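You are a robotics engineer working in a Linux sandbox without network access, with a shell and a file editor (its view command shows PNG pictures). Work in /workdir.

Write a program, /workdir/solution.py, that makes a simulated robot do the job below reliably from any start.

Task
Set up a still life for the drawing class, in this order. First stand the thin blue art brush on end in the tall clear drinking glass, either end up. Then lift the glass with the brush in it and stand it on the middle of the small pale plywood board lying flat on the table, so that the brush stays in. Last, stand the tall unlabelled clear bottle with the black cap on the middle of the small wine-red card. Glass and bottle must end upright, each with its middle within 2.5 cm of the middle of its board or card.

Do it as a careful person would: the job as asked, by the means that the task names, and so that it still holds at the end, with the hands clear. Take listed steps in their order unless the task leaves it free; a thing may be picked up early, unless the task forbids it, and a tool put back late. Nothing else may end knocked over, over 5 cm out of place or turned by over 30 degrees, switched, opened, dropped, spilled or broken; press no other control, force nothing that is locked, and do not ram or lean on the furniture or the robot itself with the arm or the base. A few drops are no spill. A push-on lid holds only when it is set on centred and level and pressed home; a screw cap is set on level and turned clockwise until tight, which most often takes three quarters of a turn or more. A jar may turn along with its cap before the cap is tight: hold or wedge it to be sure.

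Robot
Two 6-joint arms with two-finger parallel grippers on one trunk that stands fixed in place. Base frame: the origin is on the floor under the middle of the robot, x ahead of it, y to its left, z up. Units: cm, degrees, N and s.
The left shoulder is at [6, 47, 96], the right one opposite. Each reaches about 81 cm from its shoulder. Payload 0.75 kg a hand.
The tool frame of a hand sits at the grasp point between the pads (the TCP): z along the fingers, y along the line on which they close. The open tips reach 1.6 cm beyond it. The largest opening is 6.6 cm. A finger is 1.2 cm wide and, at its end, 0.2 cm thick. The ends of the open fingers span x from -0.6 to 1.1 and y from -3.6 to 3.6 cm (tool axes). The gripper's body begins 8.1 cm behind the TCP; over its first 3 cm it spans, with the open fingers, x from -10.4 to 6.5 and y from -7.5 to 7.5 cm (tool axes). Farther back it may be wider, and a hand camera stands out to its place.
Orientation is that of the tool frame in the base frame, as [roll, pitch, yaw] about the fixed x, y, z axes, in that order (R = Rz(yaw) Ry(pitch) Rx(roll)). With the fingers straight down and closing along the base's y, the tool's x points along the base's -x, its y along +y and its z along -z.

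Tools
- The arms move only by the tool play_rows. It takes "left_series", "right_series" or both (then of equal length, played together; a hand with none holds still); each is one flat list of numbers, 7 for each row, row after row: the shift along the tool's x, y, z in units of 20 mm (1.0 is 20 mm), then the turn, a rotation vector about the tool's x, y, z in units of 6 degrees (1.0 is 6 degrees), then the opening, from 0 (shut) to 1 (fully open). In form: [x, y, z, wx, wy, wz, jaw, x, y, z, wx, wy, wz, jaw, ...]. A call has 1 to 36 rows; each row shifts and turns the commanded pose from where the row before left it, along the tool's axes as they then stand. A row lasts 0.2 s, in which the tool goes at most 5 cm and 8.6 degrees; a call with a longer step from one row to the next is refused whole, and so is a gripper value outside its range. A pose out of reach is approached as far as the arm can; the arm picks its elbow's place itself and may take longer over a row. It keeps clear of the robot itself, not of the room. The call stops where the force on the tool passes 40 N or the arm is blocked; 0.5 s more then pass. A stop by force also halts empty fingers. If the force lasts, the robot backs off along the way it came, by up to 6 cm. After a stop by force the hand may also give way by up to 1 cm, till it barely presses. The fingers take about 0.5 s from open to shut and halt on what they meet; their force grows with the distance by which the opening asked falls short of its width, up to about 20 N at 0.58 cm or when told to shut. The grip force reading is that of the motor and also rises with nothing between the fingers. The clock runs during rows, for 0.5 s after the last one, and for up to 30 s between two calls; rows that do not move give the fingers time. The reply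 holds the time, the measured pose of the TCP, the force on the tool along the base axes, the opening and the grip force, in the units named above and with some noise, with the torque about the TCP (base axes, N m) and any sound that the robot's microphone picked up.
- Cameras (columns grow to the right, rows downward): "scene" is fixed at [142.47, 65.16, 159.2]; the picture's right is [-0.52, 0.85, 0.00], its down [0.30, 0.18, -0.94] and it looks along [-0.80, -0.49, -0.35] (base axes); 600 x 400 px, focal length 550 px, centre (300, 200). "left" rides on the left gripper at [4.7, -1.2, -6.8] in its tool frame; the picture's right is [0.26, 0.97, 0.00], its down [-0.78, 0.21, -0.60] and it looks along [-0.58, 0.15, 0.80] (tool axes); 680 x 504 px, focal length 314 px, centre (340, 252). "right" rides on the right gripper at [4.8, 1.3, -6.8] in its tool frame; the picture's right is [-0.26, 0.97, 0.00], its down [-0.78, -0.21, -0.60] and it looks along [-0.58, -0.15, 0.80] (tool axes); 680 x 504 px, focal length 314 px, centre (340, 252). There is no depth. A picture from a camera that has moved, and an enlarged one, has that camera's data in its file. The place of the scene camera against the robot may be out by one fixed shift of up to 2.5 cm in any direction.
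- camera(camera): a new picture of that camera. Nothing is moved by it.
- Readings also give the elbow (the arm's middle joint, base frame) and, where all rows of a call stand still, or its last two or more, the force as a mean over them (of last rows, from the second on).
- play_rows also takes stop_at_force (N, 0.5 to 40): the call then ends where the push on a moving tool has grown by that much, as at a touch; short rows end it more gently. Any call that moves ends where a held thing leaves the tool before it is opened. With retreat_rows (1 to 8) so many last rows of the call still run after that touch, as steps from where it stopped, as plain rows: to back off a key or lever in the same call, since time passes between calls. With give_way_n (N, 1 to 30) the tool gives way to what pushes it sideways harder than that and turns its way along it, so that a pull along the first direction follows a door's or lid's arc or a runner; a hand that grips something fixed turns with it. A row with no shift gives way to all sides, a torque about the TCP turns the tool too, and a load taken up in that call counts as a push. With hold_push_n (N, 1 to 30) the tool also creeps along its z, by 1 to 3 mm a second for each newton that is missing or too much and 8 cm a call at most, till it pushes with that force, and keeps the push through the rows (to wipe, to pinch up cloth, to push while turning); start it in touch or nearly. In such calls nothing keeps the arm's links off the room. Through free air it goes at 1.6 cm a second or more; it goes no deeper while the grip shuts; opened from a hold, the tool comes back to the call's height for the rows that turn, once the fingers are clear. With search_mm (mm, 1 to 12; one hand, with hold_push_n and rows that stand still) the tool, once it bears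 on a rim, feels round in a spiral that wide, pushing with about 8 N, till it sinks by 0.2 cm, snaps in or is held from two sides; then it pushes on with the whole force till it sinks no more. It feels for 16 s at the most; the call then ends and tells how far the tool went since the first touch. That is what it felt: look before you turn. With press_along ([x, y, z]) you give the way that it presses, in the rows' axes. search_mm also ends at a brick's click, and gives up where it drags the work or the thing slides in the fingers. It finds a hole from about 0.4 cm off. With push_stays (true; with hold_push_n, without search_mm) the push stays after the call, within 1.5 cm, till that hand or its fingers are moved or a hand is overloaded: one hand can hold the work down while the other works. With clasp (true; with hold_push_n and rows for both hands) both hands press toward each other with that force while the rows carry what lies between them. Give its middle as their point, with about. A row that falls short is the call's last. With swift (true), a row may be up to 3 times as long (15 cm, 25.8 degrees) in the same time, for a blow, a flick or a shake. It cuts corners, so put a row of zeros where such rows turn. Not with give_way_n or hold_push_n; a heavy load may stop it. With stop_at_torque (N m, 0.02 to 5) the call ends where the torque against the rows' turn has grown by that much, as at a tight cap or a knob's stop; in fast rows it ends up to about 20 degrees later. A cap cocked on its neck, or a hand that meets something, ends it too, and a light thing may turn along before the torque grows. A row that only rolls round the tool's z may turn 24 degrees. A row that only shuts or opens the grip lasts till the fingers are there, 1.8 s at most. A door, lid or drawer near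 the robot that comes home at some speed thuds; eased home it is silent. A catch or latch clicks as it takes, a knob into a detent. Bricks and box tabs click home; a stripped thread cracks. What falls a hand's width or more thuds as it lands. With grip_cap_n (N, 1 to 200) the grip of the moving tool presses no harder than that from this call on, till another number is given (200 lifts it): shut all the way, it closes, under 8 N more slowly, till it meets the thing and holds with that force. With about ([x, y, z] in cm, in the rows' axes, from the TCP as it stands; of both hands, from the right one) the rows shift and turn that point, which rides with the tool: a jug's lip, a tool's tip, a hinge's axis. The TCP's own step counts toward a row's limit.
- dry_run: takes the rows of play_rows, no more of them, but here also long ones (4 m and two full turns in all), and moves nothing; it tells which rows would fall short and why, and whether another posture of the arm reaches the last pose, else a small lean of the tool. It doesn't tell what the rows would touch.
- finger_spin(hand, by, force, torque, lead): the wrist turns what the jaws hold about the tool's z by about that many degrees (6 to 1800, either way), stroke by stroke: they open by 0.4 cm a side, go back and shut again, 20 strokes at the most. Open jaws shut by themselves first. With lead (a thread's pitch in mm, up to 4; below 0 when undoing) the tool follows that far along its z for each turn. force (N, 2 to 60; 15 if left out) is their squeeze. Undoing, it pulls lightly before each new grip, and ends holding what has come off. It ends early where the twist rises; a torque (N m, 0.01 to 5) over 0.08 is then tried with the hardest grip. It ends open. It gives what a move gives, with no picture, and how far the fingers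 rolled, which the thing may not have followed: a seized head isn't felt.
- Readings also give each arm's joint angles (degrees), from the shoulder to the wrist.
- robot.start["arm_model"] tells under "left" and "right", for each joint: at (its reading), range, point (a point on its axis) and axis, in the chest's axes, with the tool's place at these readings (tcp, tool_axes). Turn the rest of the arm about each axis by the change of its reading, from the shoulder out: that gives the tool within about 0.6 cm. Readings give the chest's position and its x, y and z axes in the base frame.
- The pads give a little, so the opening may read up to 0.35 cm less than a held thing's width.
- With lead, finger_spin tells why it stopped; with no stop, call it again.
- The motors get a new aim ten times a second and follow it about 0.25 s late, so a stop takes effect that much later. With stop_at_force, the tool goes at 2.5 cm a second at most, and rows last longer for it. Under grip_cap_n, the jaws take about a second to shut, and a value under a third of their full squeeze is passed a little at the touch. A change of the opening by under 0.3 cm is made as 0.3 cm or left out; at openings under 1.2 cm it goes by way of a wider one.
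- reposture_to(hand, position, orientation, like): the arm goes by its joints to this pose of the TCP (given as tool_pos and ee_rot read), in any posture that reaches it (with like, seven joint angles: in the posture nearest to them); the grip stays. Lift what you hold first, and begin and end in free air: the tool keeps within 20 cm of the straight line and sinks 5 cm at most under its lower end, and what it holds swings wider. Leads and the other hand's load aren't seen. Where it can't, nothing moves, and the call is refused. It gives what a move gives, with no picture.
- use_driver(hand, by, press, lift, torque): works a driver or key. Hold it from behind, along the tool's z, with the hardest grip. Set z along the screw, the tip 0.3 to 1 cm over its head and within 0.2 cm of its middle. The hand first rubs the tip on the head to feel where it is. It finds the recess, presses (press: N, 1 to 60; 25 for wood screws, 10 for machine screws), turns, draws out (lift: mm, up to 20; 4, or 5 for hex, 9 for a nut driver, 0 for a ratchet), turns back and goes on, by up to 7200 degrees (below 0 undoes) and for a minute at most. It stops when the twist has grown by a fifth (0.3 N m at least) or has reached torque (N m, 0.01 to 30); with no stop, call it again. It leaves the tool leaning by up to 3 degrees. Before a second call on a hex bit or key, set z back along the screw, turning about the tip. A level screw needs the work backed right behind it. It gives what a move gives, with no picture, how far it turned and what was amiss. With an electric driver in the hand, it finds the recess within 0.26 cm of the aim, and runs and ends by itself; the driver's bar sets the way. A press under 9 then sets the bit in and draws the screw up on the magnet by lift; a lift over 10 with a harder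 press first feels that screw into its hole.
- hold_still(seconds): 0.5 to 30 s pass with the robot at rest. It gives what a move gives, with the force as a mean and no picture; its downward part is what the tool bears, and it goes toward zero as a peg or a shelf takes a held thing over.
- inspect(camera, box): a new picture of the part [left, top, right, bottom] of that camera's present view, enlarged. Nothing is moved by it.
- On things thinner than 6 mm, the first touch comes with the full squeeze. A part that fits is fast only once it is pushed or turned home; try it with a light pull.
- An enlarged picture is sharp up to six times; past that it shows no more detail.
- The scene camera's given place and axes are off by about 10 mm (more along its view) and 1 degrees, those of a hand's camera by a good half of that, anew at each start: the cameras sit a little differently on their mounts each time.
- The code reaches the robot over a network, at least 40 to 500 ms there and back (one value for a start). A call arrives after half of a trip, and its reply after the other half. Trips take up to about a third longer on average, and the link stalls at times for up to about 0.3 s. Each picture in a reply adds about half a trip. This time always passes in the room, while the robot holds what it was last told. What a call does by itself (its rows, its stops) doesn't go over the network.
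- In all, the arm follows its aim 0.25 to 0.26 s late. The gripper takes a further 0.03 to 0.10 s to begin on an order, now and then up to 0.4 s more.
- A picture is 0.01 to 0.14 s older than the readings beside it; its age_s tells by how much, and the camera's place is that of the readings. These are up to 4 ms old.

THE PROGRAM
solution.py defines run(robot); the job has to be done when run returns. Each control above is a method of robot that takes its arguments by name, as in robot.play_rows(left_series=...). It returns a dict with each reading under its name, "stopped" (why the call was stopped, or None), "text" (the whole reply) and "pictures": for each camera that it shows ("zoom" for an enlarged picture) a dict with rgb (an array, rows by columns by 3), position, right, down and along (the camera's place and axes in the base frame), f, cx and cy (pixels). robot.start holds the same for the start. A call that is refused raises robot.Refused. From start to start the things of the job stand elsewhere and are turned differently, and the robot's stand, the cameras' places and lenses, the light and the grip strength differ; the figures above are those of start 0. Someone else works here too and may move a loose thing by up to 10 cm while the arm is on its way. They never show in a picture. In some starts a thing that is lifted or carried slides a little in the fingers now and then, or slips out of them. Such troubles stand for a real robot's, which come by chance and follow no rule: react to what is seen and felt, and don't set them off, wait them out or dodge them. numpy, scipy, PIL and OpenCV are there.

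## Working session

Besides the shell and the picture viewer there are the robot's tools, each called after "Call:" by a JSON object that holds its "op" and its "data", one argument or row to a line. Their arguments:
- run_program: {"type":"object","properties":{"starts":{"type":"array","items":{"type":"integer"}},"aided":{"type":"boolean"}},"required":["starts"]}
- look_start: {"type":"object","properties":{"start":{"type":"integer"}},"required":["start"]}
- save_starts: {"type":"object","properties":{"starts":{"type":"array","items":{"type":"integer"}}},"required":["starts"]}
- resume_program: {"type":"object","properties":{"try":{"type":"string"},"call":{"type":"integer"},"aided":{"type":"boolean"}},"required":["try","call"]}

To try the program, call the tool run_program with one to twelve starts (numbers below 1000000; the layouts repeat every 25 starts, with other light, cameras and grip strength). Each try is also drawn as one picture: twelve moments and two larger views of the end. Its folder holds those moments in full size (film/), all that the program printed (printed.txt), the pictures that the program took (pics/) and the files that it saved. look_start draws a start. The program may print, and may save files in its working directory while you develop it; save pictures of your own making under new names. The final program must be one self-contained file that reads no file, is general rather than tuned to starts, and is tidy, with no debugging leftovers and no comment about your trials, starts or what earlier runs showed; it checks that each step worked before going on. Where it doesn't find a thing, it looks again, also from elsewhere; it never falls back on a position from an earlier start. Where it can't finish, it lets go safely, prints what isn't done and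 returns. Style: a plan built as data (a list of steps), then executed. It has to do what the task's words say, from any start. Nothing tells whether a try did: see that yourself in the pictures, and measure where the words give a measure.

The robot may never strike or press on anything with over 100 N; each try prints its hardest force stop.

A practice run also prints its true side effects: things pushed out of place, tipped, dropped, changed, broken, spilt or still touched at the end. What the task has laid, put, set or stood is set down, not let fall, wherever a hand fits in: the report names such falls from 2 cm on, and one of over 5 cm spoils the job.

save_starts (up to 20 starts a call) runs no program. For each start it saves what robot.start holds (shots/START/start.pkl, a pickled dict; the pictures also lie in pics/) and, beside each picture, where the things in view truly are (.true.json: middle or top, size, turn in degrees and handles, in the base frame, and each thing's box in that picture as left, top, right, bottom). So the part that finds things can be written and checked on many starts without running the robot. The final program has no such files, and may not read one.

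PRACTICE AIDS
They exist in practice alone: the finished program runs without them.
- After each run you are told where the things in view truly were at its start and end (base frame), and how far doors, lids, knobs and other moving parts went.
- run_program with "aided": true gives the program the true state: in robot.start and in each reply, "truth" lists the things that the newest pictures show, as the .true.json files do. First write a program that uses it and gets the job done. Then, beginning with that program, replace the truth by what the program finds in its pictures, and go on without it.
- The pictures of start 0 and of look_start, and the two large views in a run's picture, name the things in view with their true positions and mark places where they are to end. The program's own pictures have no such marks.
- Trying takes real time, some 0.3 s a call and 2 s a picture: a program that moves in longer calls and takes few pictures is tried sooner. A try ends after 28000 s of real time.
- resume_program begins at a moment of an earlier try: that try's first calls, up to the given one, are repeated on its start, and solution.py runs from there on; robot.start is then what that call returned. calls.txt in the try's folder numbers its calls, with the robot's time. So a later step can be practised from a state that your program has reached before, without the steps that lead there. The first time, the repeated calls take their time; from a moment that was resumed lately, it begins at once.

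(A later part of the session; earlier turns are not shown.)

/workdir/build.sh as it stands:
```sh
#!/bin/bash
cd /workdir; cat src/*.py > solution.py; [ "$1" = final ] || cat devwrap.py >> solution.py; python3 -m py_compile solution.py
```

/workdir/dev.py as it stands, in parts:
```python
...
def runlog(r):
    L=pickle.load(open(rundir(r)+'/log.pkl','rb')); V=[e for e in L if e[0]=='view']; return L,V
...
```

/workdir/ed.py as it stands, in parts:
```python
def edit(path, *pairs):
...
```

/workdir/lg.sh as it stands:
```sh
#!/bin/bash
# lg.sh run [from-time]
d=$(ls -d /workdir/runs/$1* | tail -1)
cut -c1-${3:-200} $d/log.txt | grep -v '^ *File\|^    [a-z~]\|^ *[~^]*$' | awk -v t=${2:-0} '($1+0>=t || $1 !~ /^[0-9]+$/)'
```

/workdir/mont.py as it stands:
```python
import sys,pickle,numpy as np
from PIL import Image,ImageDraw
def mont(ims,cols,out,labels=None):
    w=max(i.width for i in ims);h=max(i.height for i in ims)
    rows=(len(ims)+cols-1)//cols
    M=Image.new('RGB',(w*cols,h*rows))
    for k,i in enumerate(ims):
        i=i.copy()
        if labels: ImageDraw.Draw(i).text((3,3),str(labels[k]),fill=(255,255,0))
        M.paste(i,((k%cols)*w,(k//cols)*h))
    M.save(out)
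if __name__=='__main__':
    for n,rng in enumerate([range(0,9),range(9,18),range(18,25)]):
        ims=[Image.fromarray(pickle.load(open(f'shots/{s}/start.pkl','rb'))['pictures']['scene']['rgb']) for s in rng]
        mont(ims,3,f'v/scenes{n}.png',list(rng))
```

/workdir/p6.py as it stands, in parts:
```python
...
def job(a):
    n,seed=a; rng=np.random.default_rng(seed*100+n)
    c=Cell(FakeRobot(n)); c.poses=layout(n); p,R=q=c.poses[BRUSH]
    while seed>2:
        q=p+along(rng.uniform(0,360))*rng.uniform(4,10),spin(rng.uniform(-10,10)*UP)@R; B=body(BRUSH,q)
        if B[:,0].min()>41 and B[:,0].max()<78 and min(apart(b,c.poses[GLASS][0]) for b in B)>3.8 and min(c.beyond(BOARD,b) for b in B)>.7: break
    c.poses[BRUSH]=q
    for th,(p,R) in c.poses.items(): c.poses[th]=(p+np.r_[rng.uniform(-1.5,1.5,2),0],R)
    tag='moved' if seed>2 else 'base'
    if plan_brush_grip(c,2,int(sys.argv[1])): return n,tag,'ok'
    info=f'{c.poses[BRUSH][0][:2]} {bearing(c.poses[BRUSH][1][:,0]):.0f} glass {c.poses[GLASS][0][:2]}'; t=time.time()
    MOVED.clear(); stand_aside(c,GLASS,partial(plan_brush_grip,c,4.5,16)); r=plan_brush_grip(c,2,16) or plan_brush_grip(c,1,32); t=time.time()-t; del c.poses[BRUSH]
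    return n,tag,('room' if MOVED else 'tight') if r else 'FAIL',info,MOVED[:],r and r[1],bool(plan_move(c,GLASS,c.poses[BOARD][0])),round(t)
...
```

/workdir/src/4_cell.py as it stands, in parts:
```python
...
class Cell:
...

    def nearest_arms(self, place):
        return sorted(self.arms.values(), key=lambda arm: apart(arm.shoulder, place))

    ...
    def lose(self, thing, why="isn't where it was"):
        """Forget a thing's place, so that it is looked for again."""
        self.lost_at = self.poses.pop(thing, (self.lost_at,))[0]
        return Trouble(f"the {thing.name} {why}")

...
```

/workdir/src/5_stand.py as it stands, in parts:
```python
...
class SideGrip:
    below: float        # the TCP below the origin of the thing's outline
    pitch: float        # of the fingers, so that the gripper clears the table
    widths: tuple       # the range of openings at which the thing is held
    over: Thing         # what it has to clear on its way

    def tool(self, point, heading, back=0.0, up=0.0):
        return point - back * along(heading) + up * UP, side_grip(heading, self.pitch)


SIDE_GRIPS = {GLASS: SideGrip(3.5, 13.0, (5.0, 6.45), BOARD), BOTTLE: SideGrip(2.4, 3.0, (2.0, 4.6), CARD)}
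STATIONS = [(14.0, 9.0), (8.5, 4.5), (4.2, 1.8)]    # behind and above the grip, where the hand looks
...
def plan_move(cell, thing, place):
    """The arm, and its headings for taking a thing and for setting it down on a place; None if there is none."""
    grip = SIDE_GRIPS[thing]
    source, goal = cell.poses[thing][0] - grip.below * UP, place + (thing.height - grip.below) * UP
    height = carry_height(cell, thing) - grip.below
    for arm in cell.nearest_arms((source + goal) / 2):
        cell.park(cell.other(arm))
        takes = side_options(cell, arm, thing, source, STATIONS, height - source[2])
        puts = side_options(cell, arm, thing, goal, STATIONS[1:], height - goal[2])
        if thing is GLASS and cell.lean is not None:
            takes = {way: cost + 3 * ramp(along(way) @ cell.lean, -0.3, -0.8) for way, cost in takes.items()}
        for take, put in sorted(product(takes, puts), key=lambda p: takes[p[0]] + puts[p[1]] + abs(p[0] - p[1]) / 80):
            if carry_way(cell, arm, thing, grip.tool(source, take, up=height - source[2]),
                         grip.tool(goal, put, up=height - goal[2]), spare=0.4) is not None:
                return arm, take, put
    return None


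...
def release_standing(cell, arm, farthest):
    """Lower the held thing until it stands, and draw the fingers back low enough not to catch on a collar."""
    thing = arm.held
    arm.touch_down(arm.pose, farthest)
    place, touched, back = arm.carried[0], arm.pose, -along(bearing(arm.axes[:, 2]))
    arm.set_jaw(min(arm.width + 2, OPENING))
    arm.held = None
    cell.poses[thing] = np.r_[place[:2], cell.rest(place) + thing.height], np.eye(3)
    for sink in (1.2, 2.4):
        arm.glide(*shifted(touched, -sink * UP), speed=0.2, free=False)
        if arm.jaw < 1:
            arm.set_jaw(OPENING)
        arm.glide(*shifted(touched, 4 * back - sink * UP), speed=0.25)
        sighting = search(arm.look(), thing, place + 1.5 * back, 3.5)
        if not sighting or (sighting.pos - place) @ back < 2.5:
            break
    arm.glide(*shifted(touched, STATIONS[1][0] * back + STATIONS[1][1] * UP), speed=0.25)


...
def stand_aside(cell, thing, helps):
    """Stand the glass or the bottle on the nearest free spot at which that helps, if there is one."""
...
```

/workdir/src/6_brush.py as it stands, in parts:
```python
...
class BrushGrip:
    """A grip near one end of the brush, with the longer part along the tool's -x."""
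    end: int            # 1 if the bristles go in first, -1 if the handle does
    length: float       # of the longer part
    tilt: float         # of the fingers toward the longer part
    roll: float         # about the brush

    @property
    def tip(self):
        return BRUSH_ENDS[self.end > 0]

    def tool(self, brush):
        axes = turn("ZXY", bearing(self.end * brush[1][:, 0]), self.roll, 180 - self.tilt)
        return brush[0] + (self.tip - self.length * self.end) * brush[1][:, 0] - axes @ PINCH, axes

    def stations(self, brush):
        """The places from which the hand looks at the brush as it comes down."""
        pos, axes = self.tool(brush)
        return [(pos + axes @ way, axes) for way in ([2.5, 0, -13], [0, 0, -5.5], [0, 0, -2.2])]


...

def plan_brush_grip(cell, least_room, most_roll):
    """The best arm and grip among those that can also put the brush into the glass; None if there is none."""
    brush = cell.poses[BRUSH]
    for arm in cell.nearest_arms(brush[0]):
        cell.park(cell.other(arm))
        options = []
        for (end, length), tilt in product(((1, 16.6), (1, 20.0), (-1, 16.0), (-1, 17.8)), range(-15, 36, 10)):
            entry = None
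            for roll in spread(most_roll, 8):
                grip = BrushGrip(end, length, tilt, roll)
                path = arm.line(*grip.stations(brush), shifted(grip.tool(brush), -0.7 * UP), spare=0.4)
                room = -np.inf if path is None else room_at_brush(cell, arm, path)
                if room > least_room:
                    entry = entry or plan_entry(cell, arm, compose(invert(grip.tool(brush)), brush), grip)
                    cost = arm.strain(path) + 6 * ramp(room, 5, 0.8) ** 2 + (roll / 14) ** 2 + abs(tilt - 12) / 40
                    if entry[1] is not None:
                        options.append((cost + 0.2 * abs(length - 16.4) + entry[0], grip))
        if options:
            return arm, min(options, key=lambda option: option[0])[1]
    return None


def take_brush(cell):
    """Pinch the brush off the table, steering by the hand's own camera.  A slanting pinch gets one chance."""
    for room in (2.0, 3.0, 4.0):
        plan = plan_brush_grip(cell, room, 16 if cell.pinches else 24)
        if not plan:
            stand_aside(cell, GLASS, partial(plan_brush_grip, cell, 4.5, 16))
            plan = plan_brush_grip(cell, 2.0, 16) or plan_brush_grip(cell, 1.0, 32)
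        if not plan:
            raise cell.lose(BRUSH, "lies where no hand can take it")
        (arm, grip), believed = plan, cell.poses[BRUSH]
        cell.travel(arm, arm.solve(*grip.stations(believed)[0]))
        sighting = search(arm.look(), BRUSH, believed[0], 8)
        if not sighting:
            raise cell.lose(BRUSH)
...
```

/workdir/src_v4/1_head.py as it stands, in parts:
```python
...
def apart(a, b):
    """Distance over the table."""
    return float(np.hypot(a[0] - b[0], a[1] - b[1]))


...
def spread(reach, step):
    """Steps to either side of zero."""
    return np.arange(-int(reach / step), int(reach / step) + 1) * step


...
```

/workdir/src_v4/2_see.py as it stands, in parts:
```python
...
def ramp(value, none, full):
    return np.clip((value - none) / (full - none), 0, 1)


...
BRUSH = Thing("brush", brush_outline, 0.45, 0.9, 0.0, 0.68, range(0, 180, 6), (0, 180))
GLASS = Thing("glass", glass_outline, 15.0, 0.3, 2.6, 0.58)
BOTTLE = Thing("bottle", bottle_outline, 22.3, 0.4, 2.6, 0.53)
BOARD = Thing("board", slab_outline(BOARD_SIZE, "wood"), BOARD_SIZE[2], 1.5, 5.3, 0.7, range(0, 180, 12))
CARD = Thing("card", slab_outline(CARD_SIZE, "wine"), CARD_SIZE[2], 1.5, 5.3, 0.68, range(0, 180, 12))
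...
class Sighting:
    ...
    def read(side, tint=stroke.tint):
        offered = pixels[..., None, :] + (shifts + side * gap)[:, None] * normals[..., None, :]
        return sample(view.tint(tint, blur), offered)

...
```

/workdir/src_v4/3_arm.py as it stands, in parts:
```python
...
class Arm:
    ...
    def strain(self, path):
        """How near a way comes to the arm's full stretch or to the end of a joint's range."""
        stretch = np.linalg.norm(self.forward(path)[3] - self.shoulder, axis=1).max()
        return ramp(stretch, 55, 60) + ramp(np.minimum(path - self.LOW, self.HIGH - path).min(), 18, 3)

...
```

```bash
cd /workdir && ./lg.sh 026_start88 0 170 | awk '/DO stand the glass/{f=1} f' | grep -v "touch" | head -90
```

```text
  154 DO stand the glass on the board
  154 SCENARIO glass2
  154 JOLT glass [ 57.87  -7.72 105.  ] [ 67.19  -7.1  105.  ]
  161     r to [ 30.   -47.01 115.73] off [-0.14  0.12  0.31]   
  167     l to [ 30.    47.06 115.72] off [-0.6  -0.09  0.11]   
  167 move glass [49.97  7.3  91.8 ] ('right', 12, 23)
  174     r to [ 53.51 -10.03 110.5 ] off [ 0.18  0.21 -0.59]   brush[ 58.4  -6.3 102. ] glass[59.  -7.5 97.5]
  174   v16 glass near 0.40 [ 60.43  -7.78 104.42] lean [-0.8  0.8] place [ 60.3  -7.6 104.3] NO true [59.  -7.5 97.5]
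  174 TROUBLE the glass isn't where it was
  177     r to [ 49.88 -10.63 110.81] off [-0.05  0.1  -0.33]   brush[ 58.4  -6.3 102. ] glass[59.  -7.5 97.5]
  179     r to [ 44.66 -11.58 113.35] off [-0.06 -0.06 -0.27]   
  183     r to [ 44.6  -11.64 125.08] off [-0.19  0.05  0.31]   
  183 CHECK stand the brush in the glass
  189     l to [ 48.27  19.45 130.66] off [ 0.04 -0.36 -0.36]   
  189   v17 glass wide 0.76 [ 58.73  -6.11 105.11] lean [0.8 0.2] place [ 59.2  -6.  105.1]  true [59.  -7.5 97.5]
  193     r to [ 45.88  -9.93 116.52] off [ 0.01 -0.03  0.2 ]   
  193   v18 glass near 0.67 [ 59.22  -8.43 105.3 ] lean [-1.   5.9] place [ 58.9  -6.6 105.4]  true [59.  -7.5 97.5]
  196     r to [ 41.79 -11.72 117.12] off [ 0.03 -0.07  0.  ]   
  196   v19 glass near 0.62 [ 59.02  -8.56 105.4 ] lean [-2.   4.7] place [ 58.4  -7.  105.1]  true [59.  -7.5 97.5]
  210     r to [ 54.41 -25.59 114.62] off [ 0.28 -0.47 -0.17]   
  210   v20 glass near 0.62 [ 58.87  -8.39 104.78] lean [-3.3  0.9] place [ 58.   -8.2 104.9]  true [59.  -7.5 97.5]
  210   v[20, 19] brush 0.85 ends [[59.2, -9.0, 91.3], [57.4, -2.0, 112.6]] true [ 58.4  -6.3 102. ]
  210   -> True
  210 CHECK stand the glass on the board
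  210   -> False
  210 DO stand the glass on the board
  216     r to [ 30.   -47.01 115.73] off [-0.2  -0.03  0.37]   
  216 move glass [49.97  7.3  91.8 ] ('left', -24, -14)
  229     l to [ 46.16  -0.81 110.5 ] off [-0.12 -0.01 -0.77]   
  229   v21 glass near 0.71 [ 59.45  -7.72 104.88] lean [-2.3  0.9] place [ 59.   -7.5 104. ]  true [59.  -7.5 97.5]
  233     l to [ 51.5   -4.14 105.25] off [ 0.12  0.11 -0.38]   brush[ 58.4  -6.3 102. ] glass[59.  -7.5 97.5]
  233   v22 glass near 0.73 [ 58.78  -7.45 105.18] lean [-1.4 -0.8] place [ 58.6  -7.5 105. ]  true [59.  -7.5 97.5]
  235     l to [ 54.95  -5.73 103.25] off [ 0.04  0.04 -0.14]   brush[ 58.4  -6.3 102. ] glass[59.  -7.5 97.5]
  235   v23 glass near 0.74 [ 58.92  -7.5  105.03] lean [-0.9 -0.8] place [ 58.9  -7.6 105. ]  true [59.  -7.5 97.5]
  238     l to [ 58.52  -7.27 101.44] off [-0.03  0.08 -0.03]   brush[ 58.5  -6.3 102. ] glass[59.  -7.5 97.5]
  240 left jaw 0 -> 6.17 [ 58.58  -7.22 101.43] brush[ 58.6  -6.2 102.1] glass[59.1 -7.4 97.5]
  240   v24 glass near 0.70 [ 59.05  -7.45 104.92] lean [-0.4 -0.4] place [ 59.   -7.5 104.9]  true [59.1 -7.4 97.5]
  243     l to [ 58.58  -7.25 105.07] off [0.19 0.   0.21]  w6.17 f33.2 brush[ 58.9  -6.2 106. ] glass[ 59.4  -7.5 101.5]
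  243   v25 glass near 0.69 [ 59.3   -7.48 108.75] lean [ 0.4 -0. ] place [ 59.3  -7.5 108.8]  true [ 59.4  -7.5 101.5]
  246 STOP call 90 stopped in row 5 (left hand): the force on the tool passed its limit at 40 N (the readings are from after the stop); the commanded pose is now the meas
  246 TROUBLE the left arm fell short: stopped in row 5 (left hand): the force on the tool passed its limit at 40 N (the readings are from after the stop); the commanded 
  247 left jaw 0 -> 6.17 [ 58.57  -6.71 101.86] brush[ 58.9  -5.6 102.5] glass[59.  -6.8 98. ]
  253 left jaw 6.6 -> 6.6 [ 58.63  -6.96 101.5 ] brush[ 59.3  -5.8 102.1] glass[59.  -7.1 97.5]
  257     l to [ 54.95  -5.33 100.21] off [ 0.01 -0.14 -0.25]   brush[ 59.3  -5.8 102.1] glass[59.  -7.1 97.5]
  257   v26 glass near 0.61 [ 58.81  -7.13 104.93] lean [-0.7 -1. ] place [ 58.8  -7.2 104.9]  true [59.  -7.1 97.5]
  261     l to [ 50.83  -3.52 105.91] off [-0.05 -0.04 -0.84]   brush[ 59.3  -5.8 102.1] glass[59.  -7.1 97.5]
  262     l to [ 47.24  -1.97 106.02] off [-0.19 -0.03 -0.06]   
  265     l to [ 42.26   0.15 108.86] off [-0.01  0.11  0.03]   
  268     l to [ 42.25   0.26 120.89] off [-0.33 -0.05  0.41]   
  268 CHECK stand the brush in the glass
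  271     r to [ 46.72 -20.82 116.45] off [ 0.37  0.18 -1.24]   
  271   v27 glass near 0.58 [ 57.68  -7.51 105.12] lean [-1.9  1.3] place [ 57.2  -7.2 105. ]  true [59.  -7.1 97.5]
  278     r to [ 61.26 -26.67 114.62] off [ 0.15  0.2  -0.72]   
  278   v28 glass near 0.71 [ 59.18  -7.58 104.15] lean [-3.6  1.3] place [ 58.3  -7.3 105. ]  true [59.  -7.1 97.5]
  278   v[28, 27] brush 0.75 ends [[59.6, -9.6, 91.1], [59.4, -2.3, 112.4]] true [ 59.3  -5.8 102.1]
  278   -> True
  278 CHECK stand the glass on the board
  278   -> False
  278 DO stand the glass on the board
  285     r to [ 30.   -47.01 115.73] off [-0.14 -0.07  0.14]   
  285 move glass [49.97  7.3  91.8 ] ('left', -32, -14)
  287     l to [ 47.26   0.09 110.5 ] off [0.27 0.31 0.2 ]   
  287   v29 glass near 0.71 [ 58.82  -6.78 105.34] lean [-1. -1.] place [ 58.6  -7.  105.3]  true [59.  -7.1 97.5]
  290     l to [ 51.49  -2.42 106.27] off [0.08 0.06 0.08]   brush[ 59.3  -5.8 102.1] glass[59.  -7.1 97.5]
  290   v30 glass near 0.75 [ 58.84  -6.9  105.14] lean [-0.9 -0.7] place [ 58.7  -7.  105.1]  true [59.  -7.1 97.5]
  293     l to [ 55.24  -4.72 103.38] off [ 0.02  0.12 -0.  ]   brush[ 59.3  -5.8 102.1] glass[59.  -7.1 97.5]
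  293   v31 glass near 0.75 [ 58.82  -7.03 104.99] lean [-0.8 -0.9] place [ 58.8  -7.1 105. ]  true [59.  -7.1 97.5]
  296     l to [ 58.4   -6.76 101.47] off [ 0.15 -0.11 -0.06]   brush[ 59.3  -5.8 102.1] glass[59.  -7.1 97.5]
  298 left jaw 0 -> 6.14 [ 58.64  -6.83 101.41] brush[ 59.4  -5.8 102.1] glass[59.  -7.  97.5]
  298   v32 glass near 0.69 [ 58.95  -7.13 104.84] lean [-0.5 -1.1] place [ 58.9  -7.2 104.9]  true [59.  -7.  97.5]
  302     l to [ 58.61  -6.88 105.04] off [ 0.23  0.01 -1.52]  w6.14 f33.2 brush[ 59.6  -5.8 104.2] glass[59.2 -7.  99.7]
  303     l to [ 58.61  -6.88 105.04] off [ 0.14 -0.15 -1.58]  w6.14 f32.8 brush[ 59.5  -6.  104.2] glass[59.1 -7.2 99.6]
  305 STOP call 119 stopped in row 5 (left hand): the force on the tool passed its limit at 40 N (the readings are from after the stop); the commanded pose is now the mea
  305 TROUBLE the left arm fell short: stopped in row 5 (left hand): the force on the tool passed its limit at 40 N (the readings are from after the stop); the commanded 
  306 left jaw 0 -> 6.14 [ 58.76  -6.98 102.96] brush[ 59.5  -5.9 103.6] glass[59.1 -7.1 99.1]
  314 left jaw 6.6 -> 6.6 [ 58.79  -7.09 101.56] brush[ 59.5  -6.  102.1] glass[59.1 -7.2 97.5]
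  318     l to [ 55.28  -5.09 100.23] off [-0.32 -0.06 -0.39]   brush[ 59.3  -5.9 102.1] glass[59.  -7.2 97.5]
  318   v33 glass near 0.57 [ 58.74  -7.17 104.96] lean [-1.1 -0.7] place [ 58.7  -7.2 104.9]  true [59.  -7.2 97.5]
  322     l to [ 51.4   -2.81 105.93] off [-0.24 -0.21 -0.52]   brush[ 59.3  -5.9 102.1] glass[59.  -7.2 97.5]
  324     l to [ 47.82  -1.05 106.4 ] off [-0.17  0.05  0.11]   
  326     l to [ 43.15   1.65 109.46] off [-0.08  0.03  0.41]   
  330     l to [ 43.07   1.68 121.87] off [0.2  0.2  0.02]   
  330 CHECK stand the brush in the glass
  333     r to [ 46.62 -20.98 116.45] off [ 0.55  0.05 -0.64]   
  333   v34 glass near 0.60 [ 57.81  -7.48 104.98] lean [-1.8  1.1] place [ 57.4  -7.2 104.9]  true [59.  -7.2 97.5]
  341     r to [ 61.15 -26.86 114.62] off [ 0.36  0.36 -0.17]   
  341   v35 glass near 0.73 [ 59.22  -7.56 104.02] lean [-3.3  1.6] place [ 58.4  -7.2 104.9]  true [59.  -7.2 97.5]
  341   v[35, 34] brush 0.74 ends [[59.7, -10.1, 91.2], [59.2, -2.4, 112.3]] true [ 59.3  -5.9 102.1]
  341   -> True
  341 CHECK stand the glass on the board
```

```bash
cd /workdir && for d in runs/026_start*; do awk -v d=$d '/brush grip/ && /BrushGrip/ {g=$0} /jaw 1.2/ {getline n; split(n,a," "); match(g,/end=.*roll=[a-z.0-9]*\(?-?[0-9]+/); printf "%s %s w=%s\n", substr(d,6), substr(g,RSTART,RLENGTH), a[6]}' $d/log.txt; done; for s in 84 85; do grep -B9 -A3 -m1 "jaw 1.7" runs/026_start$s/log.txt | cut -c1-130; done
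```

```text
026_start78 end=-1, length=16.0, tilt=15, roll=np.int64(0 w=0.75
026_start81 end=-1, length=16.0, tilt=15, roll=np.int64(24 w=0.61
026_start82 end=1, length=16.6, tilt=15, roll=np.int64(24 w=0.41
026_start83 end=1, length=20.0, tilt=15, roll=np.int64(-32 w=0.0
026_start83 end=1, length=20.0, tilt=15, roll=np.int64(0 w=0.29
026_start84 end=1, length=16.6, tilt=15, roll=np.int64(-24 w=0.0
026_start84 end=-1, length=16.0, tilt=-5, roll=np.int64(0 w=0.7
026_start85 end=1, length=16.6, tilt=15, roll=np.int64(32 w=0.0
026_start85 end=1, length=16.6, tilt=15, roll=np.int64(0 w=0.47
026_start86 end=1, length=16.6, tilt=5, roll=np.int64(24 w=0.46
026_start86 end=-1, length=17.8, tilt=15, roll=np.int64(-8 w=0.61
026_start87 end=1, length=16.6, tilt=25, roll=np.int64(-32 w=0.0
026_start87 end=1, length=16.6, tilt=15, roll=np.int64(-8 w=0.42
026_start88 end=-1, length=16.0, tilt=5, roll=np.int64(-32 w=0.77
026_start89 end=1, length=16.6, tilt=15, roll=np.int64(0 w=0.45
   67     r to [ 52.64 -47.32  93.07] off [-0.05  0.09 -0.08]   brush[ 52.  -40.6  90.5]
   67   v9 settle brush 0.74 [ 52.68 -43.9   90.18] yaw 113.7 lean [-0.3  1. ] true [ 52.  -40.6  90.5]
   69     r to [ 52.42 -46.74  93.29] off [-0.02  0.09 -0.24]   brush[ 52.  -40.6  90.5]
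   71     r to [ 52.64 -46.65  92.74] off [-0.18  0.05 -0.03] touch  brush[ 52.  -40.6  90.5]
   72     r to [ 52.75 -46.6   92.47] off [-0.21 -0.05 -0.02] touch  brush[ 52.  -40.6  90.5]
   73     r to [ 52.86 -46.55  92.19] off [-0.23 -0.04 -0.07] touch  brush[ 52.  -40.6  90.5]
   75     r to [ 52.97 -46.5   91.92] off [-0.22 -0.03 -0.1 ] touch  brush[ 52.  -40.6  90.5]
   76     r to [ 53.09 -46.45  91.64] off [-0.32 -0.08  0.17] touch  brush[ 52.  -40.6  90.5]
   78     r to [ 53.2  -46.4   91.37] off [-0.38 -0.11  0.42] touch  brush[ 52.  -40.6  90.5]
   79 right jaw 1.7 -> 1.7 [ 52.87 -46.52  91.57] brush[ 52.  -40.6  90.5]
   81 right jaw 1.2 -> 1.23 [ 52.86 -46.5   91.51] brush[ 52.  -40.6  90.5]
   83 right jaw 0 -> 0.0 [ 52.96 -46.37  91.22] brush[ 52.  -40.6  90.5]
   83 TROUBLE the fingers missed the brush
   60     r to [ 46.24 -24.05  93.5 ] off [ 0.01 -0.03  0.04]   brush[ 50.1 -19.   90.5]
   61     r to [ 46.05 -23.79  92.99] off [0.04 0.15 0.01] touch  brush[ 50.1 -19.   90.5]
   63     r to [ 45.96 -23.67  92.73] off [-0.02  0.11 -0.08] touch  brush[ 50.1 -19.   90.5]
   64     r to [ 45.87 -23.54  92.48] off [ 0.01 -0.03 -0.04] touch  brush[ 50.1 -19.   90.5]
   65     r to [ 45.77 -23.41  92.23] off [ 0.06 -0.02 -0.11] touch  brush[ 50.1 -19.   90.5]
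   66     r to [ 45.68 -23.28  91.97] off [-0.   -0.02 -0.08] touch  brush[ 50.1 -19.   90.5]
   68     r to [ 45.59 -23.15  91.72] off [ 0.   -0.06  0.03] touch  brush[ 50.1 -19.   90.5]
   69     r to [ 45.5  -23.02  91.46] off [ 0.13 -0.22  0.26] touch  brush[ 50.1 -19.   90.5]
   70     r to [ 45.4  -22.89  91.21] off [ 0.23 -0.35  0.5 ] touch  brush[ 50.1 -19.   90.5]
   72 right jaw 1.7 -> 1.69 [ 45.58 -23.12  91.49] brush[ 50.1 -19.   90.5]
   73 right jaw 1.2 -> 1.19 [ 45.54 -23.    91.35] brush[ 50.1 -19.   90.5]
   75 right jaw 0 -> 0.0 [ 45.47 -22.81  91.31] brush[ 50.1 -18.9  90.5]
   75 TROUBLE the fingers missed the brush
```

```bash
cd /workdir && grep "STOP" runs/026_start88/log.txt | cut -c200-700; ls runs/026_start88; sed -n '86,92p;114,121p' runs/026_start88/calls.txt | cut -c1-250; ./lg.sh 026_start88 341 170 | grep -v "touch" | head -50; python - <<'EOF'
import sys; sys.path.insert(0,'/workdir')
from dev import *
L,V=runlog('026_start88')
for k,e in enumerate(V):
    b=[t['centre'] for t in e[4] or [] if t['name']=='rough plywood blank']
    if k>18: print(k,b,end='; ')
EOF
```

```text
tool_pos: [58.55, -6.71, 101.96] left_ee_rot: [-174.2, -75.5, -29.5] left_ft_force: [-17.1, 27.3, -1.4] left_torque: [-0.06, -0.15, -0.3] left_grip_width: 6.17 left_finger_force: 33.3 left_joint angles: [52.8, 53.9, 0.0, 39.8, -67.8, 30.8, -109.0] left_elbow: [22.81, 24.9, 108.9] right_tool_pos: [29.78, -47.07, 116.11] right_ee_rot: [179.8, 0.7, -179.7] right_ft_force: [1.3, -1.0
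_tool_pos: [58.76, -6.98, 102.96] left_ee_rot: [-172.0, -76.3, -38.5] left_ft_force: [-4.8, 7.0, -0.8] left_torque: [0.06, -0.11, -0.15] left_grip_width: 6.14 left_finger_force: 32.9 left_joint angles: [50.9, 51.2, 0.0, 43.7, -65.6, 22.1, -113.0] left_elbow: [23.07, 25.99, 110.2] right_tool_pos: [29.84, -47.08, 115.88] right_ee_rot: [180.0, 0.1, 179.5] right_ft_force: [-0.1, 0.7, 
calls.txt
film
film.png
log.pkl
log.txt
pics
printed.txt
solution.py
86 239.9 s play_rows
87 240.0 s camera
88 243.2 s play_rows
89 243.2 s camera
90 245.5 s play_rows
91 246.9 s play_rows
92 248.1 s play_rows
114 296.4 s play_rows
115 298.0 s play_rows
116 298.1 s camera
117 301.6 s play_rows
118 303.2 s play_rows
119 305.1 s play_rows
120 306.5 s play_rows
121 307.7 s play_rows
  341     r to [ 61.15 -26.86 114.62] off [ 0.36  0.36 -0.17]   
  341   v35 glass near 0.73 [ 59.22  -7.56 104.02] lean [-3.3  1.6] place [ 58.4  -7.2 104.9]  true [59.  -7.2 97.5]
  341   v[35, 34] brush 0.74 ends [[59.7, -10.1, 91.2], [59.2, -2.4, 112.3]] true [ 59.3  -5.9 102.1]
  341   -> True
  341 CHECK stand the glass on the board
  341   -> False
  341 DO stand the glass on the board
  350     l to [ 30.    47.06 115.72] off [-0.67  0.16  0.39]   
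  350 move glass [49.97  7.3  91.8 ] ('right', 72, 79)
  353     r to [ 54.71 -20.72 110.5 ] off [-0.43 -0.09 -0.95]   
  353   v36 glass near 0.65 [ 58.33  -7.48 104.83] lean [-3.5  2.4] place [ 57.7  -7.1 105.4]  true [59.  -7.2 97.5]
  356     r to [ 55.39 -15.36 106.15] off [-0.22 -0.04  0.09]   brush[ 59.3  -5.9 102.1] glass[59.  -7.2 97.5]
  356   v37 glass near 0.72 [ 58.36  -7.   104.79] lean [-3.6  2.3] place [ 57.9  -6.7 105.1]  true [59.  -7.2 97.5]
  358     r to [ 57.1  -10.98 103.24] off [0.07 0.1  0.35]   brush[ 59.3  -5.9 102.1] glass[59.  -7.2 97.5]
  358   v38 glass near 0.76 [ 58.39  -6.8  104.72] lean [-3.6  2.3] place [ 58.1  -6.6 105. ]  true [59.  -7.2 97.5]
  362     r to [ 58.42  -7.35 101.31] off [0.07 0.04 0.03]   brush[ 59.3  -5.9 102.1] glass[59.  -7.2 97.5]
  363 right jaw 0 -> 6.17 [ 58.52  -7.23 101.34] brush[ 59.5  -5.9 102.1] glass[59.  -7.1 97.5]
  363   v39 glass near 0.72 [ 58.5   -6.71 104.72] lean [-3.9  2.8] place [ 58.3  -6.6 105. ]  true [59.  -7.1 97.5]
  366     r to [ 58.55  -7.29 104.96] off [ 0.04  0.14 -1.98]  w6.17 f32.5 brush[ 59.5  -5.8 103.7] glass[59.  -7.1 99.2]
  368     r to [ 58.55  -7.29 104.96] off [ 0.05  0.   -0.56]  w6.17 f32.8 brush[ 59.5  -5.9 105.2] glass[ 59.1  -7.1 100.6]
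  369     r to [ 58.55  -7.29 104.96] off [-0.04  0.04 -0.31]  w6.17 f32.9 brush[ 59.5  -5.9 105.4] glass[ 59.   -7.1 100.9]
  370     r to [ 58.55  -7.29 104.96] off [-0.05  0.12  0.11]  w6.17 f32.9 brush[ 59.4  -5.8 105.9] glass[ 59.   -7.  101.3]
  370   v40 glass near 0.73 [ 58.51  -6.7  108.48] lean [-3.5  1.2] place [ 58.4  -6.7 108.6]  true [ 59.   -7.  101.3]
  373     r to [ 57.46  -5.38 105.08] off [ 0.15 -0.18  0.29]  w6.17 f33.1 brush[ 58.6  -4.2 106.2] glass[ 58.1  -5.3 101.6]
  373   v41 glass near 0.72 [ 57.62  -5.11 108.75] lean [-3.9  1.1] place [ 57.4  -5.1 108.8]  true [ 58.1  -5.3 101.6]
  378     r to [ 49.97   7.3  104.92] off [ 0.16 -0.33  1.04]  w6.17 f33.1 brush[ 50.9   8.5 106.8] glass[ 50.7   7.3 102.2]
  378   v42 glass near 0.76 [ 49.94   7.39 109.37] lean [-5.4  0.6] place [ 49.7   7.4 109.4]  true [ 50.7   7.3 102.2]
  380     r to [ 50.16   6.95 104.9 ] off [-0.11  0.04  0.35]  w6.17 f32.7 brush[ 50.8   8.5 106.1] glass[ 50.7   7.3 101.5]
  381     r to [ 50.16   6.95 104.9 ] off [-0.09  0.03  0.07]  w6.17 f32.3 brush[ 50.8   8.5 105.8] glass[ 50.7   7.3 101.3]
  381   v43 glass near 0.75 [ 49.94   7.36 108.4 ] lean [-5.4  0.4] place [ 49.7   7.4 108.4]  true [ 50.7   7.3 101.3]
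  386     l to [ 38.58  21.97 119.18] off [ 0.74  0.35 -0.11]   
  386   v44 board near 0.78 [48.57  8.92 91.33] lean [ 0.1 -1.2] place [48.6  8.3 91.7]  true [48.6  8.2 90.9]
  386   v44 glass near 0.60 [ 51.7    6.61 108.96] lean [-0.8 -0.5] place [ 51.5   6.5 108.9]  true [ 50.7   7.3 101.3]
  389     r to [ 48.04   7.71 104.9 ] off [ 0.28 -0.03 -1.07]  w6.17 f32.8 brush[ 49.1   9.2 104.7] glass[ 48.8   7.9 100.1]
  389   v45 glass near 0.71 [ 48.28   8.22 107.21] lean [-2.8  1.4] place [ 48.2   8.3 107.4]  true [ 48.8   7.9 100.1]
  391     r to [ 48.35   7.64 104.93] off [-0.1   0.1  -0.51]  w6.17 f33.1 brush[ 49.1   9.3 105.2] glass[ 48.7   8.  100.7]
  392     r to [ 48.35   7.64 104.93] off [-0.06  0.04  0.03]  w6.17 f33.3 brush[ 49.1   9.2 105.8] glass[ 48.8   7.9 101.2]
  392   v46 glass near 0.70 [ 48.22   8.23 108.32] lean [-3.3  1.5] place [ 48.1   8.3 108.5]  true [ 48.8   7.9 101.2]
  392   v47 board near 0.81 [48.61  8.87 91.23] lean [ 0.8 -1.2] place [49.1  8.2 91.8]  true [48.6  8.2 90.9]
  392   v47 glass near 0.58 [ 49.78   7.44 109.1 ] lean [0.1 0.8] place [ 49.8   7.6 108.9]  true [ 48.8   7.9 101.2]
  396     r to [ 48.34   8.33 104.94] off [-0.11 -0.22  1.2 ]  w6.17 f33.0 brush[ 49.    9.6 107. ] glass[ 48.8   8.5 102.4]
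  396   v48 glass near 0.75 [ 48.12   8.49 109.55] lean [-4.3  0.1] place [ 47.9   8.5 109.6]  true [ 48.8   8.5 102.4]
  398     r to [ 48.26   8.07 104.9 ] off [ 0.09 -0.02  0.58]  w6.17 f33.0 brush[ 49.1   9.5 106.4] glass[ 48.9   8.4 101.8]
  399     r to [ 48.26   8.07 104.9 ] off [-0.01 -0.02  0.07]  w6.17 f33.2 brush[ 49.    9.6 105.8] glass[ 48.8   8.4 101.2]
  399   v49 glass near 0.74 [ 48.08   8.49 108.41] lean [-4.5 -0.1] place [ 47.9   8.5 108.4]  true [ 48.8   8.4 101.3]
  410 right jaw 6.6 -> 6.6 [ 48.15   8.08 102.78] brush[ 48.5   9.9 103.8] glass[48.8  8.7 99.3]
  414     r to [ 47.43   4.22 101.94] off [ 0.22 -0.27 -0.07]   brush[ 48.5   9.9 103.8] glass[48.8  8.7 99.3]
  414   v50 glass near 0.27 [ 44.67  11.33 105.99] lean [-10.    7.3] place [ 44.6  11.4 108.2] NO true [48.8  8.7 99.3]
  417     r to [ 46.59  -0.2  107.64] off [ 0.1  -0.17 -0.13]   brush[ 48.5   9.9 103.8] glass[48.8  8.7 99.3]
  417 CHECK stand the brush in the glass
19 [[50.3, 7.7, 90.9]]; 20 [[50.3, 7.7, 90.9]]; 21 [[50.3, 7.7, 90.9]]; 22 [[50.3, 7.7, 90.9]]; 23 [[50.3, 7.7, 90.9]]; 24 [[50.3, 7.7, 90.9]]; 25 [[50.3, 7.7, 90.9]]; 26 [[48.9, 8.0, 90.9]]; 27 [[48.9, 8.0, 90.9]]; 28 [[48.9, 8.0, 90.9]]; 29 [[48.9, 8.0, 90.9]]; 30 [[48.9, 8.0, 90.9]]; 31 [[48.9, 8.0, 90.9]]; 32 [[48.9, 8.0, 90.9]]; 33 [[48.6, 8.2, 90.9]]; 34 [[48.6, 8.2, 90.9]]; 35 [[48.6, 8.2, 90.9]]; 36 [[48.6, 8.2, 90.9]]; 37 [[48.6, 8.2, 90.9]]; 38 [[48.6, 8.2, 90.9]]; 39 [[48.6, 8.2, 90.9]]; 40 [[48.6, 8.2, 90.9]]; 41 [[48.6, 8.2, 90.9]]; 42 [[48.6, 8.2, 90.9]]; 43 [[48.6, 8.2, 90.9]]; 44 [[48.6, 8.2, 90.9]]; 45 [[48.6, 8.2, 90.9]]; 46 [[48.6, 8.2, 90.9]]; 47 [[48.6, 8.2, 90.9]]; 48 [[48.6, 8.2, 90.9]]; 49 [[48.6, 8.2, 90.9]]; 50 [[48.6, 8.2, 90.9]]; 51 [[48.6, 8.2, 90.9]]; 52 [[48.6, 8.2, 90.9]]; 53 [[48.6, 8.2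, 90.9]]; 54 [[48.6, 8.2, 90.9]]; 55 [[48.6, 8.2, 90.9]]; 56 [[48.6, 8.2, 90.9]]; 57 [[48.6, 8.2, 90.9]]; 58 [[48.6, 8.2, 90.9]]; 59 [[48.6, 8.2, 90.9]]; 60 [[48.6, 8.2, 90.9]]; 61 [[48.6, 8.2, 90.9]]; 62 [[48.6, 8.2, 90.9]]; 63 [[48.6, 8.2, 90.9]]; 64 [[48.6, 8.2, 90.9]]; 65 [[48.6, 8.2, 90.9]]; 66 [[48.6, 8.2, 90.9]]; 67 [[48.6, 8.2, 90.9]]; 68 [[48.6, 8.2, 90.9]]; 69 [[48.6, 8.2, 90.9]]; 70 [[48.6, 8.2, 90.9]]; 71 [[48.6, 8.2, 90.9]]; 
```

```bash
cd /workdir && cat > ed1.py <<'EOF'
from ed import edit
edit('src/4_cell.py',
 ('''    def nearest_arms(self, place):
        return sorted(self.arms.values(), key=lambda arm: apart(arm.shoulder, place))''',
  '''    def nearest_arms(self, *places):
        return sorted(self.arms.values(), key=lambda arm: max(apart(arm.shoulder, place) for place in places))'''))
edit('src/5_stand.py',
 ('cell.nearest_arms((source + goal) / 2)', 'cell.nearest_arms(source, goal)'),
 ('''    over: Thing         # what it has to clear on its way
''', '''    over: Thing         # what it has to clear on its way
    sink: float         # of the opened fingers before they draw back, so that they don't catch on a collar
'''),
 ('''SIDE_GRIPS = {GLASS: SideGrip(3.5, 13.0, (5.0, 6.45), BOARD), BOTTLE: SideGrip(2.4, 3.0, (2.0, 4.6), CARD)}''',
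  '''SIDE_GRIPS = {GLASS: SideGrip(3.5, 13.0, (5.0, 6.45), BOARD, 0.3),
              BOTTLE: SideGrip(2.4, 3.0, (2.0, 4.6), CARD, 1.2)}'''),
 ('''    """Lower the held thing until it stands, and draw the fingers back low enough not to catch on a collar."""''',
  '''    """Lower the held thing until it stands and draw the fingers back, a second time if it comes with them."""'''),
 ('''    for sink in (1.2, 2.4):''', '''    for sink in SIDE_GRIPS[thing].sink * np.array([1, 2]):'''))
edit('src/6_brush.py',
 ('''    def tool(self, brush):''', '''    @property
    def slant(self):
        """How much the roll endangers the pinch; the handle's thin end is the easier to miss."""
        return abs(self.roll) * (1.5 if self.end > 0 else 1.0)

    def tool(self, brush):'''),
 ('def plan_brush_grip(cell, least_room, most_roll):', 'def plan_brush_grip(cell, least_room, most_slant):'),
 ('''            for roll in spread(most_roll, 8):
                grip = BrushGrip(end, length, tilt, roll)
''', '''            grips = [BrushGrip(end, length, tilt, roll) for roll in range(-32, 33, 8)]
            for grip in (grip for grip in grips if grip.slant <= most_slant):
'''),
 ('''                    cost = arm.strain(path) + 6 * ramp(room, 5, 0.8) ** 2 + (roll / 14) ** 2 + abs(tilt - 12) / 40
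                    if entry[1] is not None:
                        options.append((cost + 0.2 * abs(length - 16.4) + entry[0], grip))
''', '''                    cost = arm.strain(path) + 6 * ramp(room, 5, 0.8) ** 2 + (grip.slant / 14) ** 2 + entry[0]
                    if entry[1] is not None:
                        options.append((cost + abs(tilt - 12) / 40 + 0.2 * abs(length - 16.4), grip))
'''),
 (('''    for room in (2.0, 3.0, 4.0):''', '''        if not plan:
            raise cell.lose(BRUSH, "lies'''), '''    slant = 16 if cell.pinches else 24
    for room in (2.0, 3.0, 4.0):
        plan = plan_brush_grip(cell, room, slant)
        if not plan:
            stand_aside(cell, GLASS, partial(plan_brush_grip, cell, 4.5, slant))
            plan = plan_brush_grip(cell, 1.0, np.inf)
'''))
for f in ('p6.py','p9.py'):
    s=open(f).read().replace('plan_brush_grip(c,2,16) or plan_brush_grip(c,1,32)','plan_brush_grip(c,1,99)').replace('partial(plan_brush_grip,c,4.5,16)','partial(plan_brush_grip,c,4.5,24)'); open(f,'w').write(s)
EOF
python ed1.py; OMP_NUM_THREADS=1 timeout 280 python p9.py 12 | cut -c1-200 | tail -30; OMP_NUM_THREADS=1 timeout 280 python p6.py 24 | cut -c1-200 | grep -v "'room', '.*roll=\(0\|-\?8\))"
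```

```text
('tight', True, True, 5, 2, 'brush 71,-31/89 glass 52,-16 board 60,-1 bottl 69,14 card 52,21')
('tight', True, True, 6, 8, 'brush 68,-19/113 glass 48,-28 board 53,1 bottl 53,24 card 44,14')
('tight', True, True, 13, 1, 'brush 66,-23/52 glass 52,-5 board 58,9 bottl 63,28 card 49,30')
('tight', True, True, 21, 5, 'brush 72,-38/-81 glass 46,-20 board 52,-7 bottl 55,16 card 45,10')
Counter({'ok': 257, 'roll': 22, 'room': 17, 'tight': 4})
Counter({True: 300})
Counter({True: 300})
(1, 'moved', 'room', '[ 60.16 -20.04] -157 glass [ 45.2 -22.3]', [array([ 46.2, -14.3,  90. ])], BrushGrip(end=-1, length=17.8, tilt=15, roll=16), True, 1)
(5, 'moved', 'tight', '[ 71.64 -20.51] 131 glass [53.87 -9.57]', [], BrushGrip(end=-1, length=16.0, tilt=-5, roll=32), True, 0)
(5, 'moved', 'tight', '[ 68.51 -20.25] 122 glass [ 53.22 -11.66]', [], BrushGrip(end=1, length=16.6, tilt=5, roll=-32), True, 0)
(6, 'moved', 'room', '[ 56.69 -20.88] -132 glass [ 45.8  -25.36]', [array([ 54.8 , -37.36,  90.  ])], BrushGrip(end=-1, length=16.0, tilt=-5, roll=-16), True, 1)
(8, 'moved', 'room', '[ 69.81 -27.72] 67 glass [ 55.93 -27.  ]', [array([ 53.8, -47. ,  90. ])], BrushGrip(end=1, length=16.6, tilt=15, roll=-16), True, 1)
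(8, 'moved', 'room', '[ 66.86 -28.06] 64 glass [ 55.07 -27.75]', [array([ 53.38, -43.75,  90.  ])], BrushGrip(end=1, length=16.6, tilt=5, roll=-16), True, 1)
(13, 'moved', 'room', '[ 59.43 -15.99] -150 glass [57.8  -6.22]', [array([ 60.34, -26.22,  90.  ])], BrushGrip(end=-1, length=17.8, tilt=15, roll=-16), True, 1)
(18, 'base', 'room', '[60.74 -9.71] -83 glass [ 50.03 -13.55]', [array([ 50.71, -29.55,  90.  ])], BrushGrip(end=-1, length=16.0, tilt=5, roll=-16), True, 1)
(18, 'base', 'room', '[ 60.89 -10.73] -83 glass [ 51.6  -12.29]', [array([ 51.59, -32.29,  90.  ])], BrushGrip(end=-1, length=16.0, tilt=5, roll=-16), True, 1)
(18, 'moved', 'tight', '[ 66.55 -13.35] -74 glass [ 50.9 -11.3]', [], BrushGrip(end=-1, length=16.0, tilt=15, roll=-32), True, 0)
(18, 'moved', 'tight', '[ 66.04 -12.53] -74 glass [ 51.68 -14.07]', [], BrushGrip(end=-1, length=17.8, tilt=15, roll=-32), True, 0)
Counter({('moved', 'ok'): 306, ('base', 'ok'): 73, ('moved', 'room'): 15, ('moved', 'tight'): 4, ('base', 'room'): 2})
```

```bash
cd /workdir && ./build.sh final && awk 'length>120{print FILENAME": "FNR": "length}' src/*.py; python -m pyflakes solution.py 2>&1 | head; python -m pycodestyle --max-line-length=120 solution.py 2>&1 | head; python - <<'EOF'
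import ast,re
s=open('/workdir/solution.py').read(); t=ast.parse(s)
names=set()
for n in ast.walk(t):
    if isinstance(n,(ast.FunctionDef,ast.ClassDef)): names.add(n.name)
    elif isinstance(n,ast.Name) and isinstance(n.ctx,ast.Store): names.add(n.id)
    elif isinstance(n,ast.Attribute) and isinstance(n.ctx,ast.Store): names.add(n.attr)
    elif isinstance(n,ast.alias): names.add(n.asname or n.name)
    elif isinstance(n,ast.arg): names.add(n.arg)
print([n for n in names if len(re.findall(r'\b'+n+r'\b',s))<2])
for m in re.finditer(r'(\n*)(# -{20,}.*)',s): print(len(m.group(1)),m.group(2)[60:])
EOF
./lg.sh 026_start78 0 150 | grep -v "touch\| [rl] to" | awk '/DO stand the glass/{f=1} f' | grep -v "  v.* \(wide\|brush\)" | head -60
```

```text
python3.13: No module named pyflakes
python3.13: No module named pycodestyle
['run']
3 ------ geometry
3 ------ pictures
3 ------ the things and their outlines
1 ------ the arms
3 ------ the table as a whole
3 ------ glass and bottle onto board and card
3 ------ the brush into the glass
3 ------ the plan
  170 DO stand the glass on the board
  170 SCENARIO relay
  180 move glass [46.69 -4.68 91.8 ] ('right', 56, 74)
  180 move glass [ 50.3  -29.82  90.  ] ('right', -7, -7)
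  187   v19 glass near 0.67 [ 45.54 -26.61 105.97] lean [-0.3  2.4] place [ 45.5 -26.2 105.8]  true [ 45.2 -25.3  97.5]
  190   v20 glass near 0.70 [ 45.62 -26.21 105.93] lean [-0.5  2.6] place [ 45.6 -25.9 105.8]  true [ 45.2 -25.3  97.5]
  193   v21 glass near 0.74 [ 45.76 -25.85 105.85] lean [-1.   2.7] place [ 45.7 -25.7 105.7]  true [ 45.2 -25.3  97.5]
  195   v22 glass near 0.70 [ 45.7  -25.85 105.8 ] lean [-1.   2.8] place [ 45.6 -25.7 105.6]  true [ 45.2 -25.3  97.5]
  199 right jaw 0 -> 6.18 [ 45.45 -25.72 102.13] brush[ 45.2 -24.1 102.1] glass[ 45.2 -25.3  97.5]
  199   v23 glass near 0.76 [ 45.84 -25.64 105.7 ] lean [-0.9  2.8] place [ 45.8 -25.5 105.6]  true [ 45.2 -25.3  97.5]
  205   v24 glass near 0.79 [ 45.75 -26.09 106.69] lean [-0.9  3.6] place [ 45.7 -25.8 106.6]  true [ 45.2 -25.6  98.5]
  205 TROUBLE the glass has slid in the fingers
  207 right jaw 0 -> 6.22 [ 45.46 -26.03 105.83] brush[ 45.2 -24.3 103.1] glass[ 45.2 -25.7  98.6]
  213 right jaw 6.6 -> 6.59 [ 45.52 -26.19 104.53] brush[ 45.3 -24.6 102.1] glass[ 45.2 -25.9  97.5]
  216   v25 glass near 0.68 [ 45.74 -26.42 105.84] lean [-1.1  2.7] place [ 45.7 -26.2 105.6]  true [ 45.2 -25.9  97.5]
  227 CHECK stand the brush in the glass
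  229   v26 glass near 0.71 [ 45.18 -27.59 105.62] lean [1.2 2.9] place [ 45.6 -26.7 105.8]  true [ 45.2 -25.9  97.5]
  236   v27 glass near 0.76 [ 43.86 -26.25 104.86] lean [2.1 0.6] place [ 44.6 -26.  105.5]  true [ 45.2 -25.9  97.5]
  236   -> True
  236 CHECK stand the glass on the board
  236   -> False
  236 DO stand the glass on the board
  236 move glass [46.69 -4.68 91.8 ] ('right', 63, 74)
  244   v28 glass near 0.70 [ 44.53 -25.73 105.65] lean [-1.2  0.5] place [ 44.3 -25.6 105.7]  true [ 45.2 -25.9  97.5]
  247   v29 glass near 0.72 [ 44.85 -25.34 105.66] lean [-1.2  0.1] place [ 44.7 -25.3 105.6]  true [ 45.2 -25.9  97.5]
  249   v30 glass near 0.79 [ 45.1  -25.41 105.58] lean [-1.8  0.3] place [ 45.  -25.4 105.5]  true [ 45.2 -25.9  97.5]
  254 right jaw 0 -> 6.14 [ 45.34 -25.93 102.13] brush[ 45.6 -24.7 102.1] glass[ 45.4 -25.9  97.5]
  254   v31 glass near 0.80 [ 45.47 -25.52 105.6 ] lean [-1.6 -0.3] place [ 45.4 -25.5 105.5]  true [ 45.4 -25.9  97.5]
  261   v32 glass near 0.72 [ 45.54 -25.77 106.16] lean [-2.2 -0.4] place [ 45.3 -25.8 106.1]  true [ 45.5 -26.1  98.1]
  261 TROUBLE the glass has slid in the fingers
  263 right jaw 0 -> 6.21 [ 45.4  -26.07 105.71] brush[ 46.1 -25.  102.7] glass[ 45.5 -26.1  98.1]
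  268 right jaw 6.6 -> 6.59 [ 45.46 -26.24 104.96] brush[ 46.2 -25.  102.1] glass[ 45.6 -26.1  97.5]
  271   v33 glass near 0.40 [ 42.46 -24.2  108.48] lean [-3.2  1.2] place [ 42.4 -24.2 108.7] NO true [ 45.6 -26.1  97.5]
  282 CHECK stand the brush in the glass
  284   v34 glass near 0.75 [ 44.62 -25.95 105.08] lean [-0.5  1. ] place [ 44.4 -25.6 105.4]  true [ 45.6 -26.1  97.5]
  290   v35 glass near 0.79 [ 44.86 -26.7  104.92] lean [1.  2.3] place [ 45.2 -25.9 105.4]  true [ 45.6 -26.1  97.5]
  290   -> True
  290 CHECK stand the glass on the board
  290   -> False
  290 DO stand the glass on the board
  290 move glass [46.69 -4.68 91.8 ] ('right', 63, 74)
  297   v36 glass near 0.68 [ 44.93 -25.7  105.58] lean [-1.  -0.1] place [ 44.7 -25.7 105.4]  true [ 45.6 -26.1  97.5]
  301   v37 glass near 0.74 [ 45.18 -25.57 105.66] lean [-1.2 -0.1] place [ 45.1 -25.6 105.5]  true [ 45.6 -26.1  97.5]
  303   v38 glass near 0.82 [ 45.41 -25.74 105.66] lean [-2.  -0.1] place [ 45.3 -25.7 105.5]  true [ 45.6 -26.1  97.5]
  307 right jaw 0 -> 6.13 [ 45.51 -26.22 102.11] brush[ 46.3 -25.  102.1] glass[ 45.6 -26.1  97.5]
  307   v39 glass near 0.80 [ 45.6  -25.74 105.59] lean [-2.2 -0.2] place [ 45.5 -25.7 105.5]  true [ 45.6 -26.1  97.5]
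  313 STOP call 139 stopped in row 1 (right hand): the held thing left the tool; the commanded pose is now the measured one | clock: 312.8 left_tool_p
  313 TROUBLE the right arm fell short: stopped in row 1 (right hand): the held thing left the tool; the commanded pose is now the measured one
  315 right jaw 6.6 -> 6.59 [ 45.47 -26.19 106.35] brush[ 45.8 -24.6 102.1] glass[ 45.8 -25.9  97.5]
  322 CHECK stand the brush in the glass
  329   v41 glass near 0.80 [ 45.04 -26.35 105.48] lean [-0.5  0.4] place [ 44.9 -26.2 105.6]  true [ 45.8 -25.9  97.5]
  332   v42 glass near 0.72 [ 44.82 -26.28 105.34] lean [-0.7  0.1] place [ 44.6 -26.2 105.4]  true [ 45.8 -25.9  97.5]
  339   v43 glass near 0.70 [ 45.06 -26.62 104.54] lean [0.5 2.9] place [ 45.2 -25.6 105.1]  true [ 45.8 -25.9  97.5]
  339   -> True
  339 CHECK stand the glass on the board
  339   -> False
  339 DO stand the glass on the board
  339 move glass [46.69 -4.68 91.8 ] ('right', 63, 74)
  346   v44 glass near 0.63 [ 45.15 -25.31 105.56] lean [-0.9 -0.3] place [ 45.  -25.4 105.4]  true [ 45.8 -25.9  97.5]
  350   v45 glass near 0.73 [ 45.45 -25.36 105.67] lean [-1.2 -0.2] place [ 45.3 -25.4 105.5]  true [ 45.8 -25.9  97.5]
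```

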